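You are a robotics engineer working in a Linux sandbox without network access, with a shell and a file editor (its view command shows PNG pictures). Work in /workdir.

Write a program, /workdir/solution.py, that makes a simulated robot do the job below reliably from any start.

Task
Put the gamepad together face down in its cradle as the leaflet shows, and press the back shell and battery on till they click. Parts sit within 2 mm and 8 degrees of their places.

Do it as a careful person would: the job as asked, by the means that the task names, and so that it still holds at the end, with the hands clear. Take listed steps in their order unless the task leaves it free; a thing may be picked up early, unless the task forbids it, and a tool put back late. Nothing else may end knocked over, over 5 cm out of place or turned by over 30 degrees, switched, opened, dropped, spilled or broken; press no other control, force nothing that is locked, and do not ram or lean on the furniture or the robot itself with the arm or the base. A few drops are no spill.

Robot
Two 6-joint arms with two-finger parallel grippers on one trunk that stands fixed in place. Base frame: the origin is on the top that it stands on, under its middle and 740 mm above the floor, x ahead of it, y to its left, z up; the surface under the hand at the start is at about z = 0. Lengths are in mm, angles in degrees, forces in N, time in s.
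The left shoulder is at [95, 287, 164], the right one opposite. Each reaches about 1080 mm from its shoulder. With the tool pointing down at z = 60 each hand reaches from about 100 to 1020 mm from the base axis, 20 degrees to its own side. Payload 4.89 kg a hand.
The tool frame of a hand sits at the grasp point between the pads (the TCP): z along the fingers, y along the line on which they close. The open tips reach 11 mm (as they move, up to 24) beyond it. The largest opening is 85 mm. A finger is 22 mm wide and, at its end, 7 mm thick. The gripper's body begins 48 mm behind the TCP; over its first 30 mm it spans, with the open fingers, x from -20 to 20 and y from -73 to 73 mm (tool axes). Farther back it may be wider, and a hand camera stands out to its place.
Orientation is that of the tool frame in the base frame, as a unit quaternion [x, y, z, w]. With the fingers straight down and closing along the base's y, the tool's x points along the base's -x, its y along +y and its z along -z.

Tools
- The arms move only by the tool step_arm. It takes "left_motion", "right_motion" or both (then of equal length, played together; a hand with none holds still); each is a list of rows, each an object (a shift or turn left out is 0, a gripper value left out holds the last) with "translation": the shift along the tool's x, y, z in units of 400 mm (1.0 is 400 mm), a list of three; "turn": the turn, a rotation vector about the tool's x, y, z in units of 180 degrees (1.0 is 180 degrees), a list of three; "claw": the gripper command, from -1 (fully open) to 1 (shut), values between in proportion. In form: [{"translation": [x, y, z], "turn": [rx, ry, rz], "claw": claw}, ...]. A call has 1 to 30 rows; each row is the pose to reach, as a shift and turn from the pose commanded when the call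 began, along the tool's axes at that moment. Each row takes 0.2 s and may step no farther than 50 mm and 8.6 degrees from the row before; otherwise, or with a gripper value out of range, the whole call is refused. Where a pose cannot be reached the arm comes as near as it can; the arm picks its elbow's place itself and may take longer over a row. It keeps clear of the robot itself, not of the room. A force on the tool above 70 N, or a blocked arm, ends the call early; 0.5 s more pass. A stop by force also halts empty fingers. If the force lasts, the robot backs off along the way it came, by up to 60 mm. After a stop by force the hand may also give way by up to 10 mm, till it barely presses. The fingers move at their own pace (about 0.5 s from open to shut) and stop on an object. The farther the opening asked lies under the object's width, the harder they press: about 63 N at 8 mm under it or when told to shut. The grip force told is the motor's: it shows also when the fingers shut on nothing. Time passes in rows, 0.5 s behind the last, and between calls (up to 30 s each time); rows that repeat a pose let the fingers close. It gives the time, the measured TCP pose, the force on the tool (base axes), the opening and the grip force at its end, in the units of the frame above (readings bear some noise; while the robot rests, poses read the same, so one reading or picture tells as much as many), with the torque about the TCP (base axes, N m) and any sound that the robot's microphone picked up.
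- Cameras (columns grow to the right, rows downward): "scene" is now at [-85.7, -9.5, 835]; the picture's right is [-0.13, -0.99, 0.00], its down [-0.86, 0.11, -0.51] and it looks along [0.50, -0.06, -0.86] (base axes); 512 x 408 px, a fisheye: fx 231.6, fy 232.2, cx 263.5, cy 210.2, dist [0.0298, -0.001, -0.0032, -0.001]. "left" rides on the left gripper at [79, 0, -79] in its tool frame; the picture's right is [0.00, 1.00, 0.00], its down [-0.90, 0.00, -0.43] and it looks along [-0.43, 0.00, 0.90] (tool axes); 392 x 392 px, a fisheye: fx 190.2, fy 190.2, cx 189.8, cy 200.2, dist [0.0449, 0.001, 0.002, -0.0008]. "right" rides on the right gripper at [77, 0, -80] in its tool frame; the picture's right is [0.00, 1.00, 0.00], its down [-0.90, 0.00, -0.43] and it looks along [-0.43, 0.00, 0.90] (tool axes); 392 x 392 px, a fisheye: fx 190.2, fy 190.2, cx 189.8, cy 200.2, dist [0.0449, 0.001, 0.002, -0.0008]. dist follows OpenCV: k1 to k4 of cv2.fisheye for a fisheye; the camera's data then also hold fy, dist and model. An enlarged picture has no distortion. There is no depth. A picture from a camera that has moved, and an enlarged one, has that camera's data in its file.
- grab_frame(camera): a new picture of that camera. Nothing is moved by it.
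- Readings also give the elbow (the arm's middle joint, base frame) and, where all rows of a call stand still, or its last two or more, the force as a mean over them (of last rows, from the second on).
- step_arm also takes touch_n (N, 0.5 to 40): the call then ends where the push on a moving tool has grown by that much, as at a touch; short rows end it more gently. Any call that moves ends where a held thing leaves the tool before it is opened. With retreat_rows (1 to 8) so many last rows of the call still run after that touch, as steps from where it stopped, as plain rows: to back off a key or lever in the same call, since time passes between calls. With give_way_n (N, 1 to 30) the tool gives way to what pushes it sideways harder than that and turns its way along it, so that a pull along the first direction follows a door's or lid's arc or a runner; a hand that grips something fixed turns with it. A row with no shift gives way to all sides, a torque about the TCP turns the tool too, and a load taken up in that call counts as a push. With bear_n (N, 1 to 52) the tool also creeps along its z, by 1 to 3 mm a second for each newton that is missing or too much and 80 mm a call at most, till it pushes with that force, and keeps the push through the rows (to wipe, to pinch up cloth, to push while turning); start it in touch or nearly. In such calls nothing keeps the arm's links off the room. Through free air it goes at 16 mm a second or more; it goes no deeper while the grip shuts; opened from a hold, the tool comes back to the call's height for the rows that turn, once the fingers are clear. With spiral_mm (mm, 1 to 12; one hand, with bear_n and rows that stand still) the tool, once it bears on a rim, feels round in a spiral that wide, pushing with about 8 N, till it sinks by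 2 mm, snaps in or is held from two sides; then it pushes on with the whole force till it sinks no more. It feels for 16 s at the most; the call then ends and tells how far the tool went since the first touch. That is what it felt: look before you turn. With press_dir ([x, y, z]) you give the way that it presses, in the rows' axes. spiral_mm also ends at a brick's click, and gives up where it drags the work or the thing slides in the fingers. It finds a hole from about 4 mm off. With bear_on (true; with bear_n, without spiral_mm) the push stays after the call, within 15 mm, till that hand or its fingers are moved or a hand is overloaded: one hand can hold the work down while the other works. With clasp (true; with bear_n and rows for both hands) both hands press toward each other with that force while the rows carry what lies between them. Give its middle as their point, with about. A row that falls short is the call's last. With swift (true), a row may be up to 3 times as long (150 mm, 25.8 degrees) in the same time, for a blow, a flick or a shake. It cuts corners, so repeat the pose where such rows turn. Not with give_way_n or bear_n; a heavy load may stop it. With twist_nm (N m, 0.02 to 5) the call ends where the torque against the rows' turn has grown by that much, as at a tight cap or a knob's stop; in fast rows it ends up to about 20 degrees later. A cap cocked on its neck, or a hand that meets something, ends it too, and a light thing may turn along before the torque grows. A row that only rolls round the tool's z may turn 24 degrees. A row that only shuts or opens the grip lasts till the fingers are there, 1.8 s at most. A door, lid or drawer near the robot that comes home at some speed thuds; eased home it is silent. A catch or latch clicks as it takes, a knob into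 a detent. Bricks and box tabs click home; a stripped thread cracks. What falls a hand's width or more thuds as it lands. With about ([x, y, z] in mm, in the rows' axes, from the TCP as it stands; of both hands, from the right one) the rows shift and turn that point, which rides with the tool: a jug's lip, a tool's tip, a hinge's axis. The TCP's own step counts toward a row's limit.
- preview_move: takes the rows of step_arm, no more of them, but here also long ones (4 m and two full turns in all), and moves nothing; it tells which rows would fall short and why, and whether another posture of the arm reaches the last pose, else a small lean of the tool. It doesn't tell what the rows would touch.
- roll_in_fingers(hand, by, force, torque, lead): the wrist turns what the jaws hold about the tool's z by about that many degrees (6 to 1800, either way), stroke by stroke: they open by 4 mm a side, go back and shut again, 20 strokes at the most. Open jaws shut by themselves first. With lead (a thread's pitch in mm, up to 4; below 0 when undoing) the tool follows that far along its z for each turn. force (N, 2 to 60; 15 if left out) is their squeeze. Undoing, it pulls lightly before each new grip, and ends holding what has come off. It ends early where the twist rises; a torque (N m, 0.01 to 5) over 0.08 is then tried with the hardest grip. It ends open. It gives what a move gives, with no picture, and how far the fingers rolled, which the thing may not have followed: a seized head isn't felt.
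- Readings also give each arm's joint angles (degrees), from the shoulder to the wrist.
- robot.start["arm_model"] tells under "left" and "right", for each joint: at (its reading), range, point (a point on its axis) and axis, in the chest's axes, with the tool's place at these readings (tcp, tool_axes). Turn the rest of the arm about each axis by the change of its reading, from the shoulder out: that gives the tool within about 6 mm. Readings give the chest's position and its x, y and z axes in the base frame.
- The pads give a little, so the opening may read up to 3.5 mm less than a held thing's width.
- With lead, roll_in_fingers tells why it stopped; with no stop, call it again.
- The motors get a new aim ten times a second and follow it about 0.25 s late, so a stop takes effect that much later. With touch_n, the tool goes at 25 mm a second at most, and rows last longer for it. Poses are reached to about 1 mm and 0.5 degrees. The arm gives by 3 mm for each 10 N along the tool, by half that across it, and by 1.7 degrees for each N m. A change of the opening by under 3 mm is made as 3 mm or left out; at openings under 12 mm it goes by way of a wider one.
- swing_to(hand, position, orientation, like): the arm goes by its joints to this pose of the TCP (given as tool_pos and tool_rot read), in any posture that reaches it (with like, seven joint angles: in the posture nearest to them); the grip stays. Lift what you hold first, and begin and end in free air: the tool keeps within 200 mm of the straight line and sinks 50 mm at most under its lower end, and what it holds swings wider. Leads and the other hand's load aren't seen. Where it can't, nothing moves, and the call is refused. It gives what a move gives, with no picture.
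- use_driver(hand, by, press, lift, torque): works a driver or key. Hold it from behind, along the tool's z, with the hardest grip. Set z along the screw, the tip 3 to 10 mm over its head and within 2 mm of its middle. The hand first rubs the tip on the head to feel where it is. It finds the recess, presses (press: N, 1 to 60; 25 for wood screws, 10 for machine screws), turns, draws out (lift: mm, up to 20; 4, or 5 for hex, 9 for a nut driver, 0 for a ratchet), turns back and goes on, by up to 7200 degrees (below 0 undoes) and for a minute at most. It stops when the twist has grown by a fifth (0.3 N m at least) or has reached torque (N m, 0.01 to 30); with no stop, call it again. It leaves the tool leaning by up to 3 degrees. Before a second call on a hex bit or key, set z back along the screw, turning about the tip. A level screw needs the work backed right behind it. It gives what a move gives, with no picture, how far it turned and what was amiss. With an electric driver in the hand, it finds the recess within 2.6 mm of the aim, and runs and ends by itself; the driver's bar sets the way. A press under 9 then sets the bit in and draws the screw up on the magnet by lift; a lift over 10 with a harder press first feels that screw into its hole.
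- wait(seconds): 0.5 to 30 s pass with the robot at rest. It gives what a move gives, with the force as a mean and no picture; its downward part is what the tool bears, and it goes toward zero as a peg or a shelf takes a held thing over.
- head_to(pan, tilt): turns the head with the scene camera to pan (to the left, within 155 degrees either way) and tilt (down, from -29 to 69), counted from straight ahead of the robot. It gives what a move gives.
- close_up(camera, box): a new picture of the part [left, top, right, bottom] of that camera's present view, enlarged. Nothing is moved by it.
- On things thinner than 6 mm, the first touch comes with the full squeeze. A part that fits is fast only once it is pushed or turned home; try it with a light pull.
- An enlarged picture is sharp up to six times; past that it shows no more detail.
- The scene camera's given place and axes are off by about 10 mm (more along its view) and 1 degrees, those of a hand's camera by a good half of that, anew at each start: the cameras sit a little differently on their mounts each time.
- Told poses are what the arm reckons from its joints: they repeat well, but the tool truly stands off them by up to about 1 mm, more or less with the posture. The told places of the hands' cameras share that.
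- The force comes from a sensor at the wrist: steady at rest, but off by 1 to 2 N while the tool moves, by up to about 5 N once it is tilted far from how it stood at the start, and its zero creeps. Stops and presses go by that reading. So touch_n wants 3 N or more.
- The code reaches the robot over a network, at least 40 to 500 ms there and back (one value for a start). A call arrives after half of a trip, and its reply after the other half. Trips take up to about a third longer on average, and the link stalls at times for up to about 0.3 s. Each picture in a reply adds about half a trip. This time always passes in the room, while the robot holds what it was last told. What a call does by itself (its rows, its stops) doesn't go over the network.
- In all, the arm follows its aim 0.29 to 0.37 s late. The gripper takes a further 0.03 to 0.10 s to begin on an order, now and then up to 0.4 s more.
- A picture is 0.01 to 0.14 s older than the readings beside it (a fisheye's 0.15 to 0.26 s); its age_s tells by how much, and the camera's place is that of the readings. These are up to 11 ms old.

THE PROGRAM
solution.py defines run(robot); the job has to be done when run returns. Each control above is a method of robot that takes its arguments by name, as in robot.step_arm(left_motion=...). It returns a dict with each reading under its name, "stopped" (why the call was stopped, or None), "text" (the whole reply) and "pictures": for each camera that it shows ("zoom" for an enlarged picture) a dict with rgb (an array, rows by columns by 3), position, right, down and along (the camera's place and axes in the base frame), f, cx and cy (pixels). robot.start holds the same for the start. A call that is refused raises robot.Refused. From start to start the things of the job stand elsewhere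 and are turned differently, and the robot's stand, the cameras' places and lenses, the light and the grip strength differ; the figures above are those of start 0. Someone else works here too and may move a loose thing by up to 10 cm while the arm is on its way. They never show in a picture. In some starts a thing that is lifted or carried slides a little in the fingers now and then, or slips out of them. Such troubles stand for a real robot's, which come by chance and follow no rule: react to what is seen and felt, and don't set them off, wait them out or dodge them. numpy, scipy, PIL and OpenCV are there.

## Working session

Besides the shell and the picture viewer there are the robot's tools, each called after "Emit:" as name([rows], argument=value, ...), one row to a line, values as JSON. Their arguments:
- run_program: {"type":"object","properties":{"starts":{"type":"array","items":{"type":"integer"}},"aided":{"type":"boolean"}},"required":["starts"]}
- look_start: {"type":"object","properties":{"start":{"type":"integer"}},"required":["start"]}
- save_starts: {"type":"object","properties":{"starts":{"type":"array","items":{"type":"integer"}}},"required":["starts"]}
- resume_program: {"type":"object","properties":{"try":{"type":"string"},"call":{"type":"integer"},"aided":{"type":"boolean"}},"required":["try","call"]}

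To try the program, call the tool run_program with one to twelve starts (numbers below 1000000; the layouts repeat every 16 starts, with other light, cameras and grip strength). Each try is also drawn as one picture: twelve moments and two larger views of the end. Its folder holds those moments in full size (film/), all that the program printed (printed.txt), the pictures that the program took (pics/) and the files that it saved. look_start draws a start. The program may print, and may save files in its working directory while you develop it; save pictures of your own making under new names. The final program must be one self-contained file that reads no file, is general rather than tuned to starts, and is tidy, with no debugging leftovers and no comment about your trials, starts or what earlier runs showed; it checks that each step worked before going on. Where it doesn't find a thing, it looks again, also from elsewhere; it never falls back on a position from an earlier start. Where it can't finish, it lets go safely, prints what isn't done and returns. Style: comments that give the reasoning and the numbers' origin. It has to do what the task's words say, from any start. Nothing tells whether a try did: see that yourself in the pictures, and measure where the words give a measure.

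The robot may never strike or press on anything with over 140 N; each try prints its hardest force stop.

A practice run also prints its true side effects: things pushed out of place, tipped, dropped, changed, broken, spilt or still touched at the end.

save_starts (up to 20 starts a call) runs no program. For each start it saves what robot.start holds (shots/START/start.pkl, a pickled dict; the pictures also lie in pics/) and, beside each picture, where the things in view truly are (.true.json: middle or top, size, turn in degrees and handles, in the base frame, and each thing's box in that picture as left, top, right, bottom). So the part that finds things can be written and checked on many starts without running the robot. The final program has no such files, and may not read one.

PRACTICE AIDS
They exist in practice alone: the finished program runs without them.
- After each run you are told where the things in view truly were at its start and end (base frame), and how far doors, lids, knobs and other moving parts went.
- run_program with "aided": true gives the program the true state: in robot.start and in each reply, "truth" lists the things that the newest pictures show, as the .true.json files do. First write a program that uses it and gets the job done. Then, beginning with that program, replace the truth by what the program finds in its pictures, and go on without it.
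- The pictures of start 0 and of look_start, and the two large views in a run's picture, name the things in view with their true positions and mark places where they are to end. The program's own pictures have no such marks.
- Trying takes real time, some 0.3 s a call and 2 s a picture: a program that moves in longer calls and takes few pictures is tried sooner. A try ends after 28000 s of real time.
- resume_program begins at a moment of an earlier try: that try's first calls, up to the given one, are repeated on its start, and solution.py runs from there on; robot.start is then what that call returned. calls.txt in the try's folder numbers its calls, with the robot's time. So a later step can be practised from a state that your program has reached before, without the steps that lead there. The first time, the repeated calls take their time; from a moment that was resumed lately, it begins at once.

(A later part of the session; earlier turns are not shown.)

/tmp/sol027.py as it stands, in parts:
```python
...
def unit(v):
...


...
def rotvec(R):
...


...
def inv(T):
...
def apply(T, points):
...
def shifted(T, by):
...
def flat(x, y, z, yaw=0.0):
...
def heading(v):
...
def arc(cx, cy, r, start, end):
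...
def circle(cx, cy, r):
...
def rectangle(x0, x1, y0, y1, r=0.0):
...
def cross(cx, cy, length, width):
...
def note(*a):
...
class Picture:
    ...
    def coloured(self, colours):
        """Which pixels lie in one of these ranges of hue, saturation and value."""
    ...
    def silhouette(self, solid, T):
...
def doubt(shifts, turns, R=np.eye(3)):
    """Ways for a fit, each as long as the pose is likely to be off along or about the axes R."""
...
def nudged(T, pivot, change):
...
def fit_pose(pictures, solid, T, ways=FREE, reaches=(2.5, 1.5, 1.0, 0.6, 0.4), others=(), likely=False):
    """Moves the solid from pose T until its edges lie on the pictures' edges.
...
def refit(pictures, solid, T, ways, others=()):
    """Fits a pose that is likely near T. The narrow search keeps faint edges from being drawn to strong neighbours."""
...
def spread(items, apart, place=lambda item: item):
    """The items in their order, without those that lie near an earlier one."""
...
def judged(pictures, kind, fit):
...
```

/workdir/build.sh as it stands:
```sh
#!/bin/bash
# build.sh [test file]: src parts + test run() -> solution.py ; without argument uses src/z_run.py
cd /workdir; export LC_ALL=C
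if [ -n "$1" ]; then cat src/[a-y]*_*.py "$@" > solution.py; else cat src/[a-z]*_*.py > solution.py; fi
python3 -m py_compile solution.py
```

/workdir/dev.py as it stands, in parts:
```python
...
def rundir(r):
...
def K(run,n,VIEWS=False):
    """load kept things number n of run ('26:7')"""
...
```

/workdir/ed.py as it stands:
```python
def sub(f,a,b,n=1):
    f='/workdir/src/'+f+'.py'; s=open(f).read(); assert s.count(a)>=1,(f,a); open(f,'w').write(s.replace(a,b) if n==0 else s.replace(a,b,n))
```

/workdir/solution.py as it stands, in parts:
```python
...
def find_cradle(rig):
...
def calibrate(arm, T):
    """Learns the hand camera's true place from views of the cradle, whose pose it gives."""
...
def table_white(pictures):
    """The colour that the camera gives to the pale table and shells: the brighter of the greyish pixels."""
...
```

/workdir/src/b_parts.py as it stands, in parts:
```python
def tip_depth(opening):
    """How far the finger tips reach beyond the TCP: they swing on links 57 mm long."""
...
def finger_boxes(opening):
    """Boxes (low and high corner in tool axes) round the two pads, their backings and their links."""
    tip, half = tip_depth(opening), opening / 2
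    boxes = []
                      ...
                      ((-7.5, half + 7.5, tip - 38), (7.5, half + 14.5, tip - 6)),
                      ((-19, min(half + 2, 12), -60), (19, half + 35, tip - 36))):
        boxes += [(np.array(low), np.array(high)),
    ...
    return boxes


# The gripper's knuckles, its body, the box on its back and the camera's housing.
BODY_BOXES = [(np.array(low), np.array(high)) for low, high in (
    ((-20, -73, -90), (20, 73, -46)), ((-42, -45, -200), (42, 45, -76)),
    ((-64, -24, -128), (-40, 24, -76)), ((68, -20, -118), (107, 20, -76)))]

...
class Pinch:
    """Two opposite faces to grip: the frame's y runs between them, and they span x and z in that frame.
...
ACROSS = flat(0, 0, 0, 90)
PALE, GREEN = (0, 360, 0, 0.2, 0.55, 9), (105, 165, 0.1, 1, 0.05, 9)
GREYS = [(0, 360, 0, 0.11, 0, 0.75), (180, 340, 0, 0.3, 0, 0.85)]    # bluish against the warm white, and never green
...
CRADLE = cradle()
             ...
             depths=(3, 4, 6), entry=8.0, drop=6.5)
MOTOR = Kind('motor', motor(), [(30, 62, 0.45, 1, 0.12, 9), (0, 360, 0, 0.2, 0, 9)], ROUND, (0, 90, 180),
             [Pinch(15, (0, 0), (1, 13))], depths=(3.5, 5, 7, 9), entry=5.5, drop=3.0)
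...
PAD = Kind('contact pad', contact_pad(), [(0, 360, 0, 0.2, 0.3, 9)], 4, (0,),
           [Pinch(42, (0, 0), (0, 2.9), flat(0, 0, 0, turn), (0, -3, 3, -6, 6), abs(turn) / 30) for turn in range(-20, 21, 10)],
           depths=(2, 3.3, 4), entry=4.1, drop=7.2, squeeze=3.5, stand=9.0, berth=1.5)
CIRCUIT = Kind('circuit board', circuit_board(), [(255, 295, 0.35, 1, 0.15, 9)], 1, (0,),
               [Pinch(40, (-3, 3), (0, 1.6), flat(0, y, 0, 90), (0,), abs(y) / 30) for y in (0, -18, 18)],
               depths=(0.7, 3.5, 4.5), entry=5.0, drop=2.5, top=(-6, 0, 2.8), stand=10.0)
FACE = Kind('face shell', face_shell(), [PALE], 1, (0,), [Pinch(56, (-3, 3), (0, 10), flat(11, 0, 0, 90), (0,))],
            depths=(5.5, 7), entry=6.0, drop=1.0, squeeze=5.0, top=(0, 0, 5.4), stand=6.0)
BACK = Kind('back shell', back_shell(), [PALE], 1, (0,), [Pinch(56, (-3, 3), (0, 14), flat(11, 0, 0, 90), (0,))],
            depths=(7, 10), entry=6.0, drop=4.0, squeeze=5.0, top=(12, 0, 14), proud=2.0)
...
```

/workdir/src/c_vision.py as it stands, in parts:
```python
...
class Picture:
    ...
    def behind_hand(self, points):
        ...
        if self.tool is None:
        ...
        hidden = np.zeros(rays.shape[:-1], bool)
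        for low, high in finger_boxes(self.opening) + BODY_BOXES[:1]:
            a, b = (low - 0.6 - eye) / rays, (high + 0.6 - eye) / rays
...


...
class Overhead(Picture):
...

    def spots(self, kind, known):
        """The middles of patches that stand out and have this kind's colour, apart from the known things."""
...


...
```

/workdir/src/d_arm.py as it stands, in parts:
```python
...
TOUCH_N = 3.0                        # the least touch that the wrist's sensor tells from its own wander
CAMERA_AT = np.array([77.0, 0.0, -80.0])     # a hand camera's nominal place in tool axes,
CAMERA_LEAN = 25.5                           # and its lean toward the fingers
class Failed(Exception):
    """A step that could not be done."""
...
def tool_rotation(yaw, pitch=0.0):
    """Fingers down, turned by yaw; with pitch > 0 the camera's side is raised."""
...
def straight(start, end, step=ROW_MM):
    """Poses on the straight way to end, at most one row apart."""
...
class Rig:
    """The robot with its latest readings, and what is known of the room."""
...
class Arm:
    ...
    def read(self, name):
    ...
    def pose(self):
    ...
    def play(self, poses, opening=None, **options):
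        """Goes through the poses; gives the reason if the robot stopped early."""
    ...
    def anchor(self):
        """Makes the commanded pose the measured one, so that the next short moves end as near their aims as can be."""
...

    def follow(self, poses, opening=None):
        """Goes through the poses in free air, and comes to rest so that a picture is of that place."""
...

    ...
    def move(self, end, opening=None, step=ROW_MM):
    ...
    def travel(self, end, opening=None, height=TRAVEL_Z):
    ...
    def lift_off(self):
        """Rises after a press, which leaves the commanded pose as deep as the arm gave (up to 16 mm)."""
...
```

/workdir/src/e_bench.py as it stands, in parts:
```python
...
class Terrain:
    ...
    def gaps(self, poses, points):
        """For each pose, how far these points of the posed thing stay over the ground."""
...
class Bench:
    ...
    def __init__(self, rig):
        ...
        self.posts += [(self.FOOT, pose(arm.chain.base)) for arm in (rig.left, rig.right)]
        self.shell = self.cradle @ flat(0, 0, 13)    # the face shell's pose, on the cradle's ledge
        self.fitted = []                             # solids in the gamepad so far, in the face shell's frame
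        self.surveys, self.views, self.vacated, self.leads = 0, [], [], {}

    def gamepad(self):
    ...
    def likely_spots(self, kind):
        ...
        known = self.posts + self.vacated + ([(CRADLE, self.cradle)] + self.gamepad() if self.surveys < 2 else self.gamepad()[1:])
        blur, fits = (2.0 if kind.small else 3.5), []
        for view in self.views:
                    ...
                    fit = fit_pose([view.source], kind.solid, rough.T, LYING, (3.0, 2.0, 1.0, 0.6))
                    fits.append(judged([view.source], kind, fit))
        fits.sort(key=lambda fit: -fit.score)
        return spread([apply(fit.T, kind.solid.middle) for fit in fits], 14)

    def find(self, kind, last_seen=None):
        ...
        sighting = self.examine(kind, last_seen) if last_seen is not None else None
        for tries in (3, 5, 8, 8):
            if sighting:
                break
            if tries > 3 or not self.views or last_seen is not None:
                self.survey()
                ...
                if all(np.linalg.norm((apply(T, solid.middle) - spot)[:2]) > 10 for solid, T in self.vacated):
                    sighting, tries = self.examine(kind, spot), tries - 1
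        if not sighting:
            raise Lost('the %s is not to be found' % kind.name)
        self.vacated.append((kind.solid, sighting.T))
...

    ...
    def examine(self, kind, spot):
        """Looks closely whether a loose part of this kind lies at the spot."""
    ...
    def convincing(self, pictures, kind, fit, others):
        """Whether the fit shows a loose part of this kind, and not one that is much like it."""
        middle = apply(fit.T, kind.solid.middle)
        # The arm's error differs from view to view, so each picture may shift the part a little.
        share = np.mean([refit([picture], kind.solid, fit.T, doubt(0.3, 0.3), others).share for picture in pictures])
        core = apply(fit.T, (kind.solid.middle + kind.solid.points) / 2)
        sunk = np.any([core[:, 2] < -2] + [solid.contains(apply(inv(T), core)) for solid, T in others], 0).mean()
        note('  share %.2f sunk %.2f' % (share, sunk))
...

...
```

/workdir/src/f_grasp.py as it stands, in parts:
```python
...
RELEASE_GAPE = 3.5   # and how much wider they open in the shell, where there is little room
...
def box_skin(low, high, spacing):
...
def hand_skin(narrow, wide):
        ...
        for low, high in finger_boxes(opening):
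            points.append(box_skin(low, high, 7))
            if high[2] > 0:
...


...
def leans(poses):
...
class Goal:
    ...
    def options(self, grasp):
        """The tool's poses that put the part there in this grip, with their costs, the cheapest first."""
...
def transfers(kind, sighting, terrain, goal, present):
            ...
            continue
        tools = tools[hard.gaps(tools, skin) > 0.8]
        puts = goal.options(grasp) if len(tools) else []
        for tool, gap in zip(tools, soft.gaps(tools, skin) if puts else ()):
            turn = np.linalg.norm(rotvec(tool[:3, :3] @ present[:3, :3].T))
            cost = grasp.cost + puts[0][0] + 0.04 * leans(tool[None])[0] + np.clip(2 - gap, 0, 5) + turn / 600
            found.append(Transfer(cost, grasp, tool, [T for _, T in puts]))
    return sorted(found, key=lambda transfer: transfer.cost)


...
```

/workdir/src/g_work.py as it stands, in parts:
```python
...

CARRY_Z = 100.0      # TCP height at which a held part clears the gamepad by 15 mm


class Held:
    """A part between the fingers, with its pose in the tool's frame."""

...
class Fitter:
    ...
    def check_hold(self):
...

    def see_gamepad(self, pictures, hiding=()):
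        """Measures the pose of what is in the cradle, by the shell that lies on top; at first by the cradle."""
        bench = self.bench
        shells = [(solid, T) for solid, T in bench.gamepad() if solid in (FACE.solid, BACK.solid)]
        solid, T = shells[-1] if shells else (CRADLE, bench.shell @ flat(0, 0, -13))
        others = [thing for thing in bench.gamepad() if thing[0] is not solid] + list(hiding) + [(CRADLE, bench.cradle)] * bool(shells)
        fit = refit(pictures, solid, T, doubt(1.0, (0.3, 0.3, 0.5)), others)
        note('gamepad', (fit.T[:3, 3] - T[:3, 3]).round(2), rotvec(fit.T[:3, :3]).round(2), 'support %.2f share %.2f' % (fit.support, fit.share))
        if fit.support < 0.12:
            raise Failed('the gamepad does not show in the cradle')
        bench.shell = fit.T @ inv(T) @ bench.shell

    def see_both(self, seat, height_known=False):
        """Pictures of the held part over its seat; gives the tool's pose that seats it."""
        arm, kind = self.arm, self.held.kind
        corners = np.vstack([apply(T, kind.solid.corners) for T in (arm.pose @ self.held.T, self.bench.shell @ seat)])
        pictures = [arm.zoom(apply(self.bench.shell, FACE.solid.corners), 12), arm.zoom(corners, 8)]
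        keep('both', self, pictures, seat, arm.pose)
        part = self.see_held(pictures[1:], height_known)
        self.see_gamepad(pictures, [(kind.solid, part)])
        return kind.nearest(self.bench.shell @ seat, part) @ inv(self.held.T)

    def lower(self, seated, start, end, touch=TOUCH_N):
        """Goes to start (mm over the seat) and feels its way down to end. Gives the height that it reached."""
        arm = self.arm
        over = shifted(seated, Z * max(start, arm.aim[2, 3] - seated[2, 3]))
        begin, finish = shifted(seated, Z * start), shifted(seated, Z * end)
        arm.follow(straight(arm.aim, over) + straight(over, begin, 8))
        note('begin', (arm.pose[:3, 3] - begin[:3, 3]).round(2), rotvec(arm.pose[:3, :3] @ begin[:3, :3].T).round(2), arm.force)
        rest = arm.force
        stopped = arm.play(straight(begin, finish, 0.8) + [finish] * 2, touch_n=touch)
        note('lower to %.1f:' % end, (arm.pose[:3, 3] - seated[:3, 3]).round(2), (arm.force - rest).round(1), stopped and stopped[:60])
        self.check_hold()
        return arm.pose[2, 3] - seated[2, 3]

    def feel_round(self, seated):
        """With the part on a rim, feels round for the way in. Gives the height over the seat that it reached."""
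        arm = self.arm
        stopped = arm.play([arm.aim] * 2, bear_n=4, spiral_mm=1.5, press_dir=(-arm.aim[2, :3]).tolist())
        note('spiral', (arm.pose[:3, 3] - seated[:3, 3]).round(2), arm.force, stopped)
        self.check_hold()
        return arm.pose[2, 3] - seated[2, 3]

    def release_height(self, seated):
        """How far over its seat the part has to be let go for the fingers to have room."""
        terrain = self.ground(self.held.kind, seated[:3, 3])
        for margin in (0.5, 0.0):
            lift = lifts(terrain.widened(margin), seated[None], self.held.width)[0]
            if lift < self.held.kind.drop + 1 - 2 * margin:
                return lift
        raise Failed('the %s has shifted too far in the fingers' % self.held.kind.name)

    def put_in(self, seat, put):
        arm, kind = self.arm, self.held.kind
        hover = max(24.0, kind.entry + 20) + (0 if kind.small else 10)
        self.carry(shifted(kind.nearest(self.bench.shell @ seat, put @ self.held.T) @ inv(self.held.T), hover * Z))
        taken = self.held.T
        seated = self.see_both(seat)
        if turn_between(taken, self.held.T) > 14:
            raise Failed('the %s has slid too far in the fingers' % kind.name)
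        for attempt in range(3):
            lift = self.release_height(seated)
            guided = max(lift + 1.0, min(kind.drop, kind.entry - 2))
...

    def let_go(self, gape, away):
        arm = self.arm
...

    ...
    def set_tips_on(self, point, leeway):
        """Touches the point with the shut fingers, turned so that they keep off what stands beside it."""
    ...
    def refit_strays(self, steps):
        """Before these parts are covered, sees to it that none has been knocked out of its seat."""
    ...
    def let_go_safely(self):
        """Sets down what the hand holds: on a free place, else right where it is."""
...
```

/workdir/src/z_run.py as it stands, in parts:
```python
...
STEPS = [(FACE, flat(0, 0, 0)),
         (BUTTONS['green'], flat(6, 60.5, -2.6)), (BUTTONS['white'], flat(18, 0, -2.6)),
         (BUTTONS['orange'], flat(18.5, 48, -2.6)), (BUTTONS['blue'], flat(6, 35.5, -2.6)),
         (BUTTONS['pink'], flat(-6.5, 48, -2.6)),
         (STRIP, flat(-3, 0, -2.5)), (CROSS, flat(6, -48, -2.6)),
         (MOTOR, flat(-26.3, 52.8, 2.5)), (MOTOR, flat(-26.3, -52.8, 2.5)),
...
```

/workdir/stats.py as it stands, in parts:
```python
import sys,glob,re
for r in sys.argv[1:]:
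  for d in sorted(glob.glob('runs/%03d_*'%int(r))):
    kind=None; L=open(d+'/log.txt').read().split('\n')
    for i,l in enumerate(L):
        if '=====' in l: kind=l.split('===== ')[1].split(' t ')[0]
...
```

```bash
cd /workdir && cat > e1.py <<'E'
from ed import sub
# knuckles by opening
sub('b_parts','''    """Boxes (low and high corner in tool axes) round the two pads, their backings and their links."""''',
 '''    """Boxes (low and high corner in tool axes) round the two pads, their backings, links and knuckles."""''')
sub('b_parts','''                      ((-19, min(half + 2, 12), -60), (19, half + 35, tip - 36))):''',
 '''                      ((-19, min(half + 2, 12), -60), (19, half + 35, tip - 36)),
                      ((-20, 0, -90), (20, 64.5 + opening / 10, -46))):''')
sub('b_parts','''# The gripper's knuckles, its body, the box on its back and the camera's housing.
BODY_BOXES = [(np.array(low), np.array(high)) for low, high in (
    ((-20, -73, -90), (20, 73, -46)), ((-42, -45, -200), (42, 45, -76)),
    ((-64, -24, -128), (-40, 24, -76)), ((68, -20, -118), (107, 20, -76)))]''',
'''# The gripper's body, the box on its back and the camera's housing.
BODY_BOXES = [(np.array(low), np.array(high)) for low, high in (
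    ((-42, -45, -200), (42, 45, -76)), ((-64, -24, -128), (-40, 24, -76)), ((68, -20, -118), (107, 20, -76)))]''')
sub('c_vision','finger_boxes(self.opening) + BODY_BOXES[:1]:','finger_boxes(self.opening):')
sub('f_grasp','points.append(box_skin(low, high, 7))','points.append(box_skin(low, high, 7 if high[2] > -40 else 12))')
# relaxed gap
sub('f_grasp','''        tools = tools[hard.gaps(tools, skin) > 0.8]
        puts = goal.options(grasp) if len(tools) else []
        for tool, gap in zip(tools, soft.gaps(tools, skin) if puts else ()):
            turn = np.linalg.norm(rotvec(tool[:3, :3] @ present[:3, :3].T))
            cost = grasp.cost + puts[0][0] + 0.04 * leans(tool[None])[0] + np.clip(2 - gap, 0, 5) + turn / 600
''','''        rooms = hard.gaps(tools, skin)
        tools, rooms = tools[rooms > -0.3], rooms[rooms > -0.3]
        puts = goal.options(grasp) if len(tools) else []
        for tool, room, gap in zip(tools, rooms, soft.gaps(tools, skin) if puts else ()):
            turn = np.linalg.norm(rotvec(tool[:3, :3] @ present[:3, :3].T))
            # Grips in which the fingers may graze the ground come after all others.
            cost = (grasp.cost + puts[0][0] + 0.04 * leans(tool[None])[0] + np.clip(2 - gap, 0, 5) + turn / 600
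                    + 10 * (room < 0.8))
''')
# poise
sub('d_arm','''    def follow(self, poses, opening=None):''','''    def poise(self, T, point, lean):
        """Goes to T. Poses are reached to half a millimetre each way; for this point (in tool axes), a slight lean makes that up."""
        self.move(T, step=8)
        self.anchor()
        pivot = apply(self.aim, AIMED_POINT)
        lever, miss = apply(self.aim, point) - pivot, apply(T, point) - apply(self.aim, point)
        turn = np.degrees(np.cross(lever, miss - Z * (miss @ lever) / lever[2]) / (lever @ lever))
        self.move(nudged(self.aim, pivot, np.r_[0, 0, 0, unit(turn) * min(np.linalg.norm(turn), lean)]))

    def follow(self, poses, opening=None):''')
sub('d_arm','''CAMERA_AT = np''','''AIMED_POINT = 11 * Z                 # the arm is steered by the open finger tips: turning about them is exact
CAMERA_AT = np''')
# bench
sub('e_bench','''        self.shell = self.cradle @ flat(0, 0, 13)    # the face shell's pose, on the cradle's ledge
''','''        self.nest = flat(0, 0, 13)                   # the face shell's pose on the cradle's ledge,
        self.shell = self.cradle @ self.nest         # and in the base frame as the arm last saw it
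''')
sub('e_bench','''                    fits.append(judged([view.source], kind, fit))
        fits.sort(key=lambda fit: -fit.score)
        return spread([apply(fit.T, kind.solid.middle) for fit in fits], 14)
''','''                    middle = apply(fit.T, kind.solid.middle)
                    doubted = any(np.linalg.norm((middle - other)[:2]) < 12 for other in self.passed_over.get(kind, ()))
                    leads.append((judged([view.source], kind, fit).score + view.stands_alone(kind, fit.T) - 0.3 * doubted, middle))
        return spread([middle for _, middle in sorted(leads, key=lambda lead: -lead[0])], 14)
''')
sub('e_bench','blur, fits = (2.0 if kind.small else 3.5), []','blur, leads = (2.0 if kind.small else 3.5), []')
sub('e_bench','for tries in (3, 5, 8, 8):','for search, tries in enumerate((5, 6, 8, 8, 8)):')
sub('e_bench','if tries > 3 or not self.views','if search or not self.views')
sub('e_bench','''                    sighting, tries = self.examine(kind, spot), tries - 1
''','''                    sighting, tries = self.examine(kind, spot), tries - 1
                    self.passed_over.setdefault(kind, []).extend([] if sighting else [spot])
''')
sub('e_bench','self.surveys, self.views, self.vacated, self.leads = 0, [], [], {}','self.surveys, self.views, self.vacated, self.leads, self.passed_over = 0, [], [], {}, {}')
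sub('c_vision','''    def spots(self, kind, known):''','''    def stands_alone(self, kind, T):
        """A merit for a part of this kind at T: it has bare ground round it, and a motor shows its brass weight."""
        away = cv2.distanceTransform(1 - self.silhouette(kind.solid, T), cv2.DIST_L2, 3)
        band = (away > 2) & (away < 6) & self.shown
        brass = (kind is MOTOR) * (self.coloured([BRASS]) & (away == 0)).sum() / max((away == 0).sum(), 1)
        return min(2 * brass, 0.25) - 0.5 * (self.foreign & band).sum() / max(band.sum(), 1)

    def spots(self, kind, known):''')
sub('b_parts','''PALE, GREEN = (0, 360, 0, 0.2, 0.55, 9), (105, 165, 0.1, 1, 0.05, 9)''','''PALE, GREEN, BRASS = (0, 360, 0, 0.2, 0.55, 9), (105, 165, 0.1, 1, 0.05, 9), (30, 62, 0.45, 1, 0.12, 9)''')
sub('b_parts','[(30, 62, 0.45, 1, 0.12, 9), (0, 360, 0, 0.2, 0, 9)]','[BRASS, (0, 360, 0, 0.2, 0, 9)]')
# gamepad
s=open('src/g_work.py').read()
a=s.index('    def see_gamepad'); b=s.index('    def see_both')
s=s[:a]+'''    def see_gamepad(self, pictures, hiding=()):
        """Measures where the gamepad is for the arm in its present posture.

        The cradle stands fast and always shows, so it tells the arm's error here. The shell that
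        lies on top then only adds its play in the cradle, which is half a millimetre.
        """
        bench, hiding = self.bench, list(hiding)
        cradle = refit(pictures, CRADLE, bench.cradle, doubt(0.7, 0.25), bench.gamepad() + hiding)
        if cradle.support < 0.15:
            raise Failed('the cradle does not show')
        bench.shell, fit = cradle.T @ bench.nest, cradle
        for solid, T in [(solid, T) for solid, T in bench.gamepad() if solid in (FACE.solid, BACK.solid)][-1:]:
            others = [thing for thing in bench.gamepad() if thing[0] is not solid] + hiding + [(CRADLE, cradle.T)]
            fit = fit_pose(pictures, solid, T, doubt((0.4, 0.4, 0.2), (0.05, 0.05, 0.3)), (1.0, 0.7, 0.5, 0.4), others, likely=True)
            if fit.support > 0.3:
                bench.shell = fit.T @ inv(T) @ bench.shell
                nest = inv(cradle.T) @ bench.shell
                bench.nest = flat(*np.clip(nest[:2, 3], -0.8, 0.8), bench.nest[2, 3], heading(nest[:3, 0]))
        note('gamepad', (cradle.T[:3, 3] - bench.cradle[:3, 3]).round(2), (inv(cradle.T) @ bench.shell)[:3, 3].round(2), '%.2f' % heading(bench.nest[:3, 0]), 'support %.2f %.2f' % (cradle.support, fit.support))

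'''+s[b:]
a=s.index('    def lower(self'); b=s.index('    def feel_round')
s=s[:a]+'''    def lower(self, seated, start, end, touch=TOUCH_N):
        """Goes to start (mm over the seat) and feels its way down to end. Gives the height that it reached."""
        arm, solid = self.arm, self.held.kind.solid
        begin, foot = shifted(seated, Z * start), apply(self.held.T, solid.middle * [1, 1, 0])
        if arm.aim[2, 3] > begin[2, 3] + 3:
            arm.play(straight(arm.aim, shifted(begin, Z * (arm.aim[2, 3] - begin[2, 3]))))
        # The lean may lift the part's rim by 0.6 mm.
        arm.poise(begin, foot, min(2.0, 35 / solid.radius))
        note('begin', (apply(arm.pose, foot) - apply(begin, foot)).round(2), rotvec(arm.pose[:3, :3] @ begin[:3, :3].T).round(2), arm.force)
        rest = arm.force
        finish = shifted(arm.aim, Z * (seated[2, 3] + end - arm.aim[2, 3]))
        stopped = arm.play(straight(arm.aim, finish, 0.8) + [finish] * 2, touch_n=touch)
        note('lower to %.1f:' % end, (apply(arm.pose, foot) - apply(seated, foot)).round(2), (arm.force - rest).round(1), stopped and stopped[:60])
        self.check_hold()
        return arm.pose[2, 3] - seated[2, 3]

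    def feel_in(self, seated, sides):
        """Lowers the part toward its seat; where it meets a rim, it lifts and tries at each of these shifts.

        Gives how far over its seat the part is when its hole guides it; else None.
        """
        arm, kind = self.arm, self.held.kind
        lift = self.release_height(seated)
        guided = max(lift + 1.0, min(kind.drop, kind.entry - 2))
        start, touch = max(kind.entry, lift) + 2.5, TOUCH_N
        for side in sides:
            # Where the fingers have room, the part is put right down on its seat.
            height = self.lower(shifted(seated, self.bench.shell[:3, :2] @ side), start, lift if lift > 0.3 else -1.0, touch)
            if height <= guided:
                return height - lift
            # A little more force lets the slope at a hole's mouth take the part in.
            start, touch = height + 2, TOUCH_N + 2
            arm.move(shifted(arm.aim, 2 * Z))
        return None

'''+s[b:]
a=s.index('    def feel_round'); b=s.index('    def release_height')
s=s[:a]+s[b:]
a=s.index('        for attempt in range(3):\n            lift = self.release_height'); b=s.index('    def let_go(self')
s=s[:a]+'''        for sides in SEARCHES:
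            spare = self.feel_in(seated, sides)
            if spare is not None:
                if spare < -0.6:
                    arm.move(shifted(arm.aim, -spare * Z))
                self.let_go(RELEASE_GAPE, 30 * Z)
                return
            arm.move(shifted(seated, hover * Z), step=8)
            arm.anchor()
            seated = self.see_both(seat, True)
        raise Failed('the %s does not go in' % kind.name)

'''+s[b:]
s=s.replace('''CARRY_Z = 100.0      # TCP height at which a held part clears the gamepad by 15 mm
''','''CARRY_Z = 100.0      # TCP height at which a held part clears the gamepad by 15 mm
# Shifts at which a part is tried in its hole, with a new look before each round. The tightest holes leave 0.3 mm a side.
SEARCHES = [np.vstack([[0, 0], 0.6 * arc(0, 0, 1, 0, 270)[[0, 18, 9, 27]]]),
            np.vstack([[0, 0], 0.8 * arc(0, 0, 1, 45, 315)[[0, 18, 9, 27]]]), circle(0, 0, 1.3)[::4]]
''')
open('src/g_work.py','w').write(s)
sub('g_work','''SEARCHES = [np.vstack([[0, 0], 0.6 * arc(0, 0, 1, 0, 270)[[0, 18, 9, 27]]]),
            np.vstack([[0, 0], 0.8 * arc(0, 0, 1, 45, 315)[[0, 18, 9, 27]]]), circle(0, 0, 1.3)[::4]]
''','''SEARCHES = [[(0, 0), (0.6, 0), (-0.6, 0), (0, 0.6), (0, -0.6)],
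            [(0, 0), (0.6, 0.6), (-0.6, -0.6), (-0.6, 0.6), (0.6, -0.6)], circle(0, 0, 1.3)[::4]]
''')
# set_down uses lower
E
python3 e1.py && cat > t_from.py <<'E'


def run(robot):
    np.set_printoptions(suppress=True, precision=2); note('start')
    rig, fitter, done = Rig(robot), None, FROM
    try:
        fitter = Fitter(rig)
        fitter.bench.fitted = [(k.solid, s) for k, s in STEPS[:done]]
        for kind, seat in STEPS[done:]:
            if kind in (PAD, CIRCUIT, BACK) and kind is not STEPS[done - 1][0]:
                fitter.refit_strays(STEPS[:done])
            fitter.fit(kind, seat)
            done += 1
        print('The gamepad is put together; the back shell and the battery have clicked.')
    except Failed as trouble:
        print('Stopped: %s. Not done: %s.' % (trouble, ', '.join(kind.name for kind, _ in STEPS[done:])))
    try:
        if fitter:
            fitter.let_go_safely()
        rig.right.travel(pose((300, -200, 250), tool_rotation(0)), 85)
    except Failed as trouble:
        print('The hand could not withdraw: %s.' % trouble)
    note('END', rig.reading['t'])
E
cat > from.sh <<'E'
#!/bin/bash
cd /workdir; (sed '/^def run/,$d' src/z_run.py; echo "FROM = $1"; cat t_from.py) > /tmp/tf.py; ./build.sh /tmp/tf.py
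E
chmod +x from.sh; ./from.sh 14; grep -n "floor = apply" -B2 -A4 src/e_bench.py
```

```text
49-        raise Failed('the %s camera could not be calibrated' % arm.side)
50-    # Pictures hardly tell how far the camera sits behind the finger tips; a touch on the cradle's floor does.
51:    floor = apply(T, [10, 0, CRADLE_FLOOR])
52-    yaw = yaw_and_lean(arm.pose[:3, :3])[0]
53-    correction, T = reconcile(pictures, T, arm.feel_height(floor, yaw + np.array([0, -40, 40, -80, 80]), 7) - CRADLE_FLOOR)
54-    arm.correction, T = fit_camera([picture for picture, _ in pictures], CRADLE, T, correction)
55-    return T
```

```bash
cd /workdir && cat > from.sh <<'E'
#!/bin/bash
# from.sh RUN:START STEP : program that goes on at that step, with the calibration of that run (for resume_program)
cd /workdir; (sed '/^def run/,$d' src/z_run.py; echo "FROM = $2"; python3 - "$1" <<'P'
exec(open('dev.py').read())
import sys
f=K(sys.argv[1],int(os.path.basename(sorted(glob.glob(rundir(sys.argv[1])+'/k*_both.pkl'))[0])[1:4]))[0]
print('def find_cradle(rig): return np.array(%r)'%f.bench.cradle.tolist())
print('def calibrate(arm,T):\n    arm.correction=np.array(%r); arm.white[:]=%r; return T'%(f.arm.correction.tolist(),f.arm.white.tolist()))
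print('def table_white(p): return np.array(%r)'%f.arm.white.tolist())
P
cat ${3:-t_from.py}) > /tmp/tf.py; ./build.sh /tmp/tf.py
E
./from.sh 32:9 14 && tail -32 solution.py | head -8 | cut -c1-200
```

```text
         (PAD, flat(6, 48, 10.4)), (PAD, flat(6, -48, 10.4)),
         (CIRCUIT, flat(8, 0, 15)), (BACK, flat(0, 0, 10.2)), (BATTERY, flat(12, 0, 24.2))]


FROM = 14
def find_cradle(rig): return np.array([[0.9999991044923245, 0.0013382879171687317, 0.0, 254.7794463961787], [-0.0013382879171687317, 0.9999991044923245, 0.0, -9.83052849455052], [0.0, 0.0, 1.0, 9.4963
def calibrate(arm,T):
    arm.correction=np.array([[0.999892668242866, -0.000897224251713855, -0.01462350788299529, 6.767306631009741], [0.0008730395809480135, 0.9999982408979856, -0.0016601213281607961, 0.8352513897427414
```

Emit:
resume_program(try="032_start9", call=496)

```text
start 9: the program crashed; ended at 779 s after 0 calls; force stops 0; side effects: none; picture: runs/033_start9/film.png
truly, at the start (base frame, mm): gamepad face shell middle [393.0, 176.0, 26.0], turned 89.0 degrees; cross key middle [91.0, 190.0, 6.0], turned -3.0 degrees; orange gamepad button middle [314.0, 236.0, 16.0], turned -147.0 degrees; green gamepad button middle [138.0, -79.0, 6.0], turned 171.0 degrees; pink gamepad button middle [309.0, 274.0, 16.0], turned -122.0 degrees; blue gamepad button middle [159.0, 52.0, 6.0], turned 101.0 degrees; white gamepad button middle [140.0, 132.0, 6.0], turned -53.0 degrees; menu key strip middle [199.0, 303.0, 6.0], turned 24.0 degrees; shoulder key middle [176.0, 176.0, 5.0], turned 91.0 degrees; shoulder key middle [214.0, 182.0, 15.0], turned -33.0 degrees; small vibration motor middle [136.0, 90.0, 9.0], turned -141.0 degrees; small vibration motor middle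 [260.0, 303.0, 9.0], turned 7.0 degrees; rubber contact pad middle [228.0, -145.0, 21.0], turned -90.0 degrees; rubber contact pad middle [228.0, -210.0, 21.0], turned -90.0 degrees; gamepad circuit board middle [300.0, -210.0, 23.0], turned -90.0 degrees; gamepad back shell middle [395.0, -210.0, 19.0], turned -90.0 degrees
truly, at the end (base frame, mm): gamepad face shell middle [255.0, -10.0, 33.0], turned -90.0 degrees; orange gamepad button middle [274.0, 39.0, 26.0], turned 49.0 degrees; pink gamepad button middle [249.0, 39.0, 26.0], turned -137.0 degrees; white gamepad button middle [273.0, -9.0, 26.0], turned -23.0 degrees; menu key strip middle [252.0, -9.0, 27.0], turned 90.0 degrees; shoulder key middle [293.0, -49.0, 30.0], turned -90.0 degrees; shoulder key middle [292.0, 31.0, 30.0], turned -90.0 degrees; small vibration motor middle [229.0, 43.0, 34.0], turned -171.0 degrees; small vibration motor middle [230.0, -63.0, 34.0], turned -21.0 degrees; rubber contact pad middle [262.0, -58.0, 35.0], turned 0.0 degrees; rubber contact pad middle [261.0, 38.0, 35.0], turned -90.0 degrees; gamepad circuit board middle [300.0, -210.0, 23.0], turned -90.0 degrees; gamepad back shell middle [395.0, -210.0, 19.0], turned -90.0 degrees; clip-on battery middle [371.0, 26.0, 17.0], turned -147.0 degrees; gamepad cradle middle [255.0, -10.0, 20.0], turned -90.0 degrees; gamepad kit board middle [320.0, -10.0, 10.0], turned -90.0 degrees
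Traceback (most recent call last):
  File "solution.py", line 2221, in run
    rig, fitter, done = Rig(robot), None, FROM
                        ~~~^^^^^^^
  File "solution.py", line 969, in __init__
    self.left, self.right = Arm(self, 'left'), Arm(self, 'right')
                            ~~~^^^^^^^^^^^^^^
  File "solution.py", line 990, in __init__
    self.lens = start['pictures'][side]
                ~~~~~~~~~~~~~~~~~^^^^^^
KeyError: 'left'
```

```bash
cd /workdir && sed -i "s/^    rig, fitter, done = Rig(robot), None, FROM/    g = robot.grab_frame(camera='right')['pictures']['right']; robot.start['pictures'] = {'left': g, 'right': g}\n&/" t_from.py && ./from.sh 32:9 14
```

```text
(no output)
```

Emit:
resume_program(try="032_start9", call=494)

```text
start 9: the program ran to its end; ended at 1029 s after 160 calls; force stops 0; side effects: none; picture: runs/034_start9/film.png
truly, at the start (base frame, mm): gamepad face shell middle [393.0, 176.0, 26.0], turned 89.0 degrees; cross key middle [91.0, 190.0, 6.0], turned -3.0 degrees; orange gamepad button middle [314.0, 236.0, 16.0], turned -147.0 degrees; green gamepad button middle [138.0, -79.0, 6.0], turned 171.0 degrees; pink gamepad button middle [309.0, 274.0, 16.0], turned -122.0 degrees; blue gamepad button middle [159.0, 52.0, 6.0], turned 101.0 degrees; white gamepad button middle [140.0, 132.0, 6.0], turned -53.0 degrees; menu key strip middle [199.0, 303.0, 6.0], turned 24.0 degrees; shoulder key middle [176.0, 176.0, 5.0], turned 91.0 degrees; shoulder key middle [214.0, 182.0, 15.0], turned -33.0 degrees; small vibration motor middle [136.0, 90.0, 9.0], turned -141.0 degrees; small vibration motor middle [260.0, 303.0, 9.0], turned 7.0 degrees; rubber contact pad middle [228.0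, -145.0, 21.0], turned -90.0 degrees; rubber contact pad middle [228.0, -210.0, 21.0], turned -90.0 degrees; gamepad circuit board middle [300.0, -210.0, 23.0], turned -90.0 degrees; gamepad back shell middle [395.0, -210.0, 19.0], turned -90.0 degrees
truly, at the end (base frame, mm): gamepad face shell middle [256.0, -9.0, 33.0], turned -90.0 degrees; orange gamepad button middle [274.0, 39.0, 26.0], turned 48.0 degrees; pink gamepad button middle [249.0, 39.0, 26.0], turned -137.0 degrees; shoulder key middle [293.0, -49.0, 30.0], turned -90.0 degrees; gamepad back shell middle [256.0, -9.0, 42.0], turned -90.0 degrees; clip-on battery middle [268.0, -9.0, 55.0], turned -90.0 degrees; gamepad cradle middle [255.0, -10.0, 20.0], turned -90.0 degrees; gamepad kit board middle [320.0, -10.0, 10.0], turned -90.0 degrees; gamepad leaflet middle [597.0, -7.0, 133.0], turned -83.0 degrees
The gamepad is put together; the back shell and the battery have clicked.
```

```bash
cd /workdir && cut -c1-170 runs/034_start9/log.txt | grep -v "  share" | tail -52
```

```text
[ 700] down [-0.04  0.07 -0.01] 0.15 [0.7 0.1 0.1] None
[ 704] closed 40.0 17.3 [ 0.4 -0.1 -0.1]
[ 713] held [-0.07  0.11 -0.07] [ 0.  -0.3  0. ] support 0.62 share 0.77
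[ 713] gamepad [ 0.21  0.02 -0.17] [ 0.66  0.52 13.16] 0.06 support 0.67 0.60
[ 719] begin [-0.2  -0.12  0.16] [ 0.85 -0.03 -0.06] [ 0.4  0.  -0.4]
[ 732] lower to 0.8: [-0.3   0.08  0.46] [ 0.2  0.1 -0.1] None
[ 739] gamepad [ 0.03  0.46 -0.32] [ 0.78  0.16 13.09] 0.14 support 0.65 0.59
[ 739] CHECK circuit board [-0.38 -0.02 -0.04] [ 0.  -1.1 -0.2] support 0.62 share 0.78 raised 0.62
[ 743] gamepad [-0.11 -0.2  -0.09] [ 0.6   0.52 12.92] 0.06 support 0.52 0.57
[ 743] CHECK motor [ 0.23 -0.1   0.04] [ 0.4 -0.3  0.5] support 0.60 share 0.76 raised 0.59
[ 743] CHECK motor [0.23 0.14 1.08] [ 0.3 -0.3  0.1] support 0.60 share 0.74 raised 0.60
[ 744] CHECK shoulder key [-0.24  0.55 -0.2 ] [-0.7  1.1 -0.3] support 0.59 share 0.79 raised 0.59
[ 744] CHECK shoulder key [0.13 0.15 0.13] [-0.3  0.6 -0.1] support 0.59 share 0.78 raised 0.57
[ 744] CHECK circuit board [ 0.09 -0.17  0.2 ] [-0.1  0.1 -0. ] support 0.58 share 0.63 raised 0.57
[ 744] STRAYS []
[ 744] ===== back shell t 856.0
[ 760] examine back shell [ 395. -210.   19.] -> [394.73, -210.21, 9.48] y-0.1 t0.2 support 0.59 inside 0.90 score 0.94
[ 764] chose cost 1.4 w 56 lean 0/0 yaw 90/90 refused 0 [ 0.  11.  15.4]
[ 767] again [0.07 0.47 0.02] turn 0.1 tilt 0.0 support 0.62 share 0.77 in 0.85
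[ 771] down [ 0.26 -0.2  -0.34] 0.33 [ 0.3 -0.1 -0.3] None
[ 776] closed 56.0 29.3 [0.3 0.1 0.3]
[ 786] held [ 0.03  0.15 -0.12] [ 0.1 -0.4 -0.3] support 0.51 share 0.64
[ 786] gamepad [ 0.12  0.1  -0.48] [ 0.97  0.47 13.01] -0.05 support 0.56 0.71
[ 792] begin [-0.11  0.07 -0.09] [-0.43 -0.03 -0.08] [ 0.4  0.  -0.8]
[ 801] lower to -1.0: [0.13 0.32 2.9 ] [-0.2 -0.3  2. ] stopped in row 11 (right hand): the force on the tool change
[ 809] CHECK back shell [-0.28 -0.11  1.51] [-0.5 -0.9 -0.1] support 0.59 share 0.72 raised 0.53
[ 830] press 13.0 [0.02 0.45 0.68] [-2.2 -2.8 13.3] None
[ 842] press 26.0 [0.02 0.55 0.38] [-2.6 -3.9 25.3] None
[ 853] HEARD  snap
[ 853] press 39.0 [ 0.02  0.35 -1.32] [-7.6 -9.1 40. ] None
[ 863] ===== battery t 922.9
[ 901] examine battery [371.  26.  17.] -> [370.77, 26.21, 9.99] y122.5 t1.1 support 0.37 inside 0.93 score 0.74
[ 909] chose cost 1.5 w 32 lean 1/0 yaw 32/90 refused 0 [ 0.   0.  22.8]
[ 913] again [ 0.59  0.24 -0.49] turn 0.4 tilt 0.0 support 0.38 share 0.65 in 0.98
[ 916] down [ 0.04 -0.51 -0.27] 0.12 [ 0.3  0.1 -0.3] None
[ 922] closed 32.0 29.0 [ 0.2 -0.4 -0.4]
[ 932] held [-0.19  0.17  0.13] [-0.2 -0.1  0.1] support 0.67 share 0.73
[ 932] gamepad [ 0.2   0.14 -0.4 ] [ 0.78  0.54 13.01] -0.02 support 0.61 0.61
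[ 938] begin [ 0.06  0.06 -0.14] [-0.86 -0.06 -0.19] [ 0.1 -0.2 -0.5]
[ 944] lower to -1.0: [ 0.26 -0.24  3.96] [0.7 0.  1.3] stopped in row 7 (right hand): the force on the tool changed
[ 968] begin [-0.12  0.05 -0.69] [-0.3  -1.43 -0.18] [ 0.3  0.  -1. ]
[ 978] lower to -1.0: [-0.06  0.01  4.66] [ 0.  -0.1  1.5] stopped in row 6 (right hand): the force on the tool changed
[ 986] begin [ 0.05 -0.02 -0.59] [-0.05  0.92 -0.19] [ 0.6 -0.1 -1.2]
[ 994] lower to -1.0: [-0.11 -0.16  4.56] [-0.1  0.3  1.3] stopped in row 7 (right hand): the force on the tool changed
[1002] begin [ 0.19 -0.14 -0.29] [ 0.68  0.84 -0.1 ] [ 0.3 -0.2 -1.1]
[1015] lower to -1.0: [0.27 0.06 1.97] [-0.3  0.4  1.7] stopped in row 11 (right hand): the force on the tool change
[1023] gamepad [-0.05  0.21 -0.21] [ 0.73  0.54 13.  ] 0.02 support 0.61 0.54
[1023] CHECK battery [ 0.07 -0.45  3.19] [-0.6 -0.  -0.4] support 0.64 share 0.69 raised 0.69
[1044] press 13.0 [-0.32  0.62  0.87] [-2.3 -2.2 13.3] None
[1056] HEARD  snap
[1056] press 26.0 [-0.52  0.52 -0.03] [-5.  -6.1 24.9] None
[1069] END 1028.9
```

View /workdir/runs/034_start9/film.png

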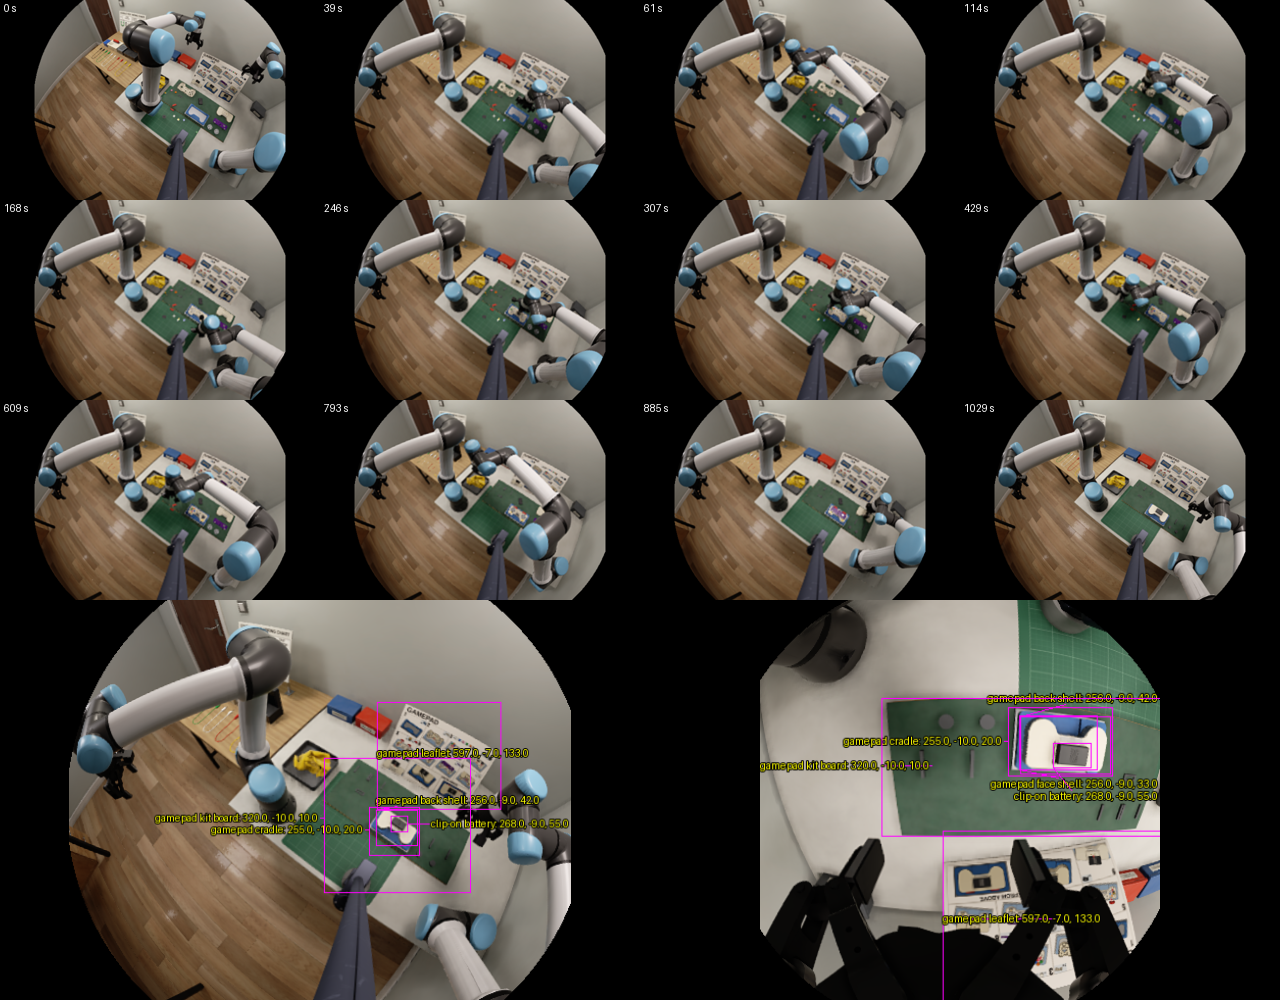

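```bash
cd /workdir && tail -3 runs/034_start9/calls.txt && cat > t_press.py <<'E'


def run(robot):
    np.set_printoptions(suppress=True, precision=2); note('start')
    g = robot.grab_frame(camera='right')['pictures']['right']; robot.start['pictures'] = {'left': g, 'right': g}
    rig = Rig(robot)
    f = Fitter(rig); arm, bench = f.arm, f.bench
    bench.fitted = [(k.solid, s) for k, s in STEPS]
    for p in ((12, 0, 38.5), (6, 55, 24.2), (6, -55, 24.2), (12, 20, 38.5), (12, -20, 38.5)):
        point = apply(bench.shell, p)
        f.set_tips_on(point, 4)
        note('touch', p, arm.pose[2, 3] - tip_depth(0) - point[2])
        for push in (13, 30, 50):
            stopped = arm.play([arm.aim] * 4, bear_n=float(push))
            note('press', push, arm.pose[:3, 3] - point - tip_depth(0) * Z, arm.force, stopped)
        arm.lift_off()
    T = pose(apply(bench.shell, (12, 0, 38.5 - 6)) + Z * tip_depth(32), tool_rotation(90))
    arm.travel(shifted(T, 30 * Z), 42); arm.move(T, step=5); arm.play([arm.aim] * 3, 26)
    note('force', arm.force)
    arm.move(shifted(arm.aim, 20 * Z), step=3)
    note('force', arm.force)
E
./from.sh 32:9 17 t_press.py
```

```text
652 1025.0 s step_arm
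653 1025.2 s preview_move
654 1028.9 s step_arm
```

Emit:
resume_program(try="034_start9", call=654)

```text
start 9: the program ran to its end; ended at 1119 s after 51 calls; force stops 0; side effects: gp battery is still touched; picture: runs/035_start9/film.png
truly, at the start (base frame, mm): gamepad face shell middle [393.0, 176.0, 26.0], turned 89.0 degrees; cross key middle [91.0, 190.0, 6.0], turned -3.0 degrees; orange gamepad button middle [314.0, 236.0, 16.0], turned -147.0 degrees; green gamepad button middle [138.0, -79.0, 6.0], turned 171.0 degrees; pink gamepad button middle [309.0, 274.0, 16.0], turned -122.0 degrees; blue gamepad button middle [159.0, 52.0, 6.0], turned 101.0 degrees; white gamepad button middle [140.0, 132.0, 6.0], turned -53.0 degrees; menu key strip middle [199.0, 303.0, 6.0], turned 24.0 degrees; shoulder key middle [176.0, 176.0, 5.0], turned 91.0 degrees; shoulder key middle [214.0, 182.0, 15.0], turned -33.0 degrees; small vibration motor middle [136.0, 90.0, 9.0], turned -141.0 degrees; small vibration motor middle [260.0, 303.0, 9.0], turned 7.0 degrees; rubber contact pad middle [228.0, -145.0, 21.0], turned -90.0 degrees; rubber contact pad middle [228.0, -210.0, 21.0], turned -90.0 degrees; gamepad circuit board middle [300.0, -210.0, 23.0], turned -90.0 degrees; gamepad back shell middle [395.0, -210.0, 19.0], turned -90.0 degrees
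truly, at the end (base frame, mm): gamepad face shell middle [255.0, -8.0, 53.0], turned -90.0 degrees; gamepad back shell middle [255.0, -8.0, 62.0], turned -90.0 degrees; clip-on battery middle [267.0, -8.0, 75.0], turned -90.0 degrees; gamepad cradle middle [256.0, -9.0, 20.0], turned -90.0 degrees; gamepad kit board middle [321.0, -9.0, 10.0], turned -90.0 degrees; gamepad leaflet middle [597.0, -7.0, 133.0], turned -83.0 degrees
```

```bash
cd /workdir && cut -c1-150 runs/035_start9/log.txt
```

```text
[ 328] start
[ 339] touch (12, 0, 38.5) 0.0998904956693778
[ 349] press 13 [-0.68  0.85 -0.  ] [-1.8 -2.8 13. ] None
[ 359] press 30 [-0.58  0.95 -0.1 ] [-4.8 -6.  29.3] None
[ 368] press 50 [-0.48  0.95 -0.2 ] [ -8.3 -10.3  50. ] None
[ 385] touch (6, 55, 24.2) -0.00010950433063072751
[ 394] press 13 [-0.15 -0.06 -0.3 ] [-2.2 -3.3 13. ] None
[ 403] press 30 [-0.05 -0.06 -0.4 ] [-4.6 -6.8 28.7] None
[ 412] press 50 [ 0.05  0.04 -0.6 ] [ -8.5 -11.8  51.8] None
[ 429] touch (6, -55, 24.2) -0.3001095043306279
[ 439] press 13 [-0.41  0.04 -0.6 ] [-1.9 -2.  11.4] None
[ 449] press 30 [-0.31  0.04 -0.8 ] [-5.  -5.3 28.3] None
[ 460] press 50 [-0.11 -0.06 -0.8 ] [-8.9 -9.5 50.1] None
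[ 479] touch (12, 20, 38.5) -0.10010950433062504
[ 488] press 13 [-0.11  0.25 -0.2 ] [-2.2 -3.  13.2] None
[ 498] press 30 [-0.11  0.35 -0.3 ] [-5.4 -7.  31.7] None
[ 507] press 50 [-0.01  0.45 -0.4 ] [ -8.5 -10.6  49.8] None
[ 523] touch (12, -20, 38.5) 0.19989049566937211
[ 533] press 13 [ 0.25 -0.05  0.1 ] [-2.3 -2.4 13.7] None
[ 545] press 30 [ 0.35  0.05 -0.  ] [-5.3 -5.8 29.5] None
[ 557] press 50 [ 0.45  0.05 -0.1 ] [ -9.4 -10.2  51.4] None
[ 578] force [ 2.8 -2.5  0.3]
[ 588] force [ 0.  -0.2 -2.7]
```

```bash
cd /workdir && cat > e2.py <<'E'
from ed import sub
sub('b_parts','(rectangle(-16, 16, -28, 28), 0, 13.4)','(rectangle(-16, 16, -28, 28), 0, 14)')
sub('b_parts','''               [Pinch(32, (-5, 5), (1, 12.6), ACROSS, (0, -7, 7)), Pinch(56, (-5, 5), (1, 12.6), offsets=(0,), cost=2.0)],
               depths=(5, 7), entry=4.0, drop=2.5, squeeze=5.0, proud=2.5)''','''               [Pinch(32, (-5, 5), (1, 13), ACROSS, (0, -7, 7)), Pinch(56, (-5, 5), (1, 13), offsets=(0,), cost=2.0)],
               depths=(5, 7), entry=4.5, drop=2.5, squeeze=5.0, proud=2.0)''')
sub('z_run','flat(12, 0, 24.2)','flat(12, 0, 24.4)')
E
python3 e2.py; ./build.sh
```

```text
(no output)
```

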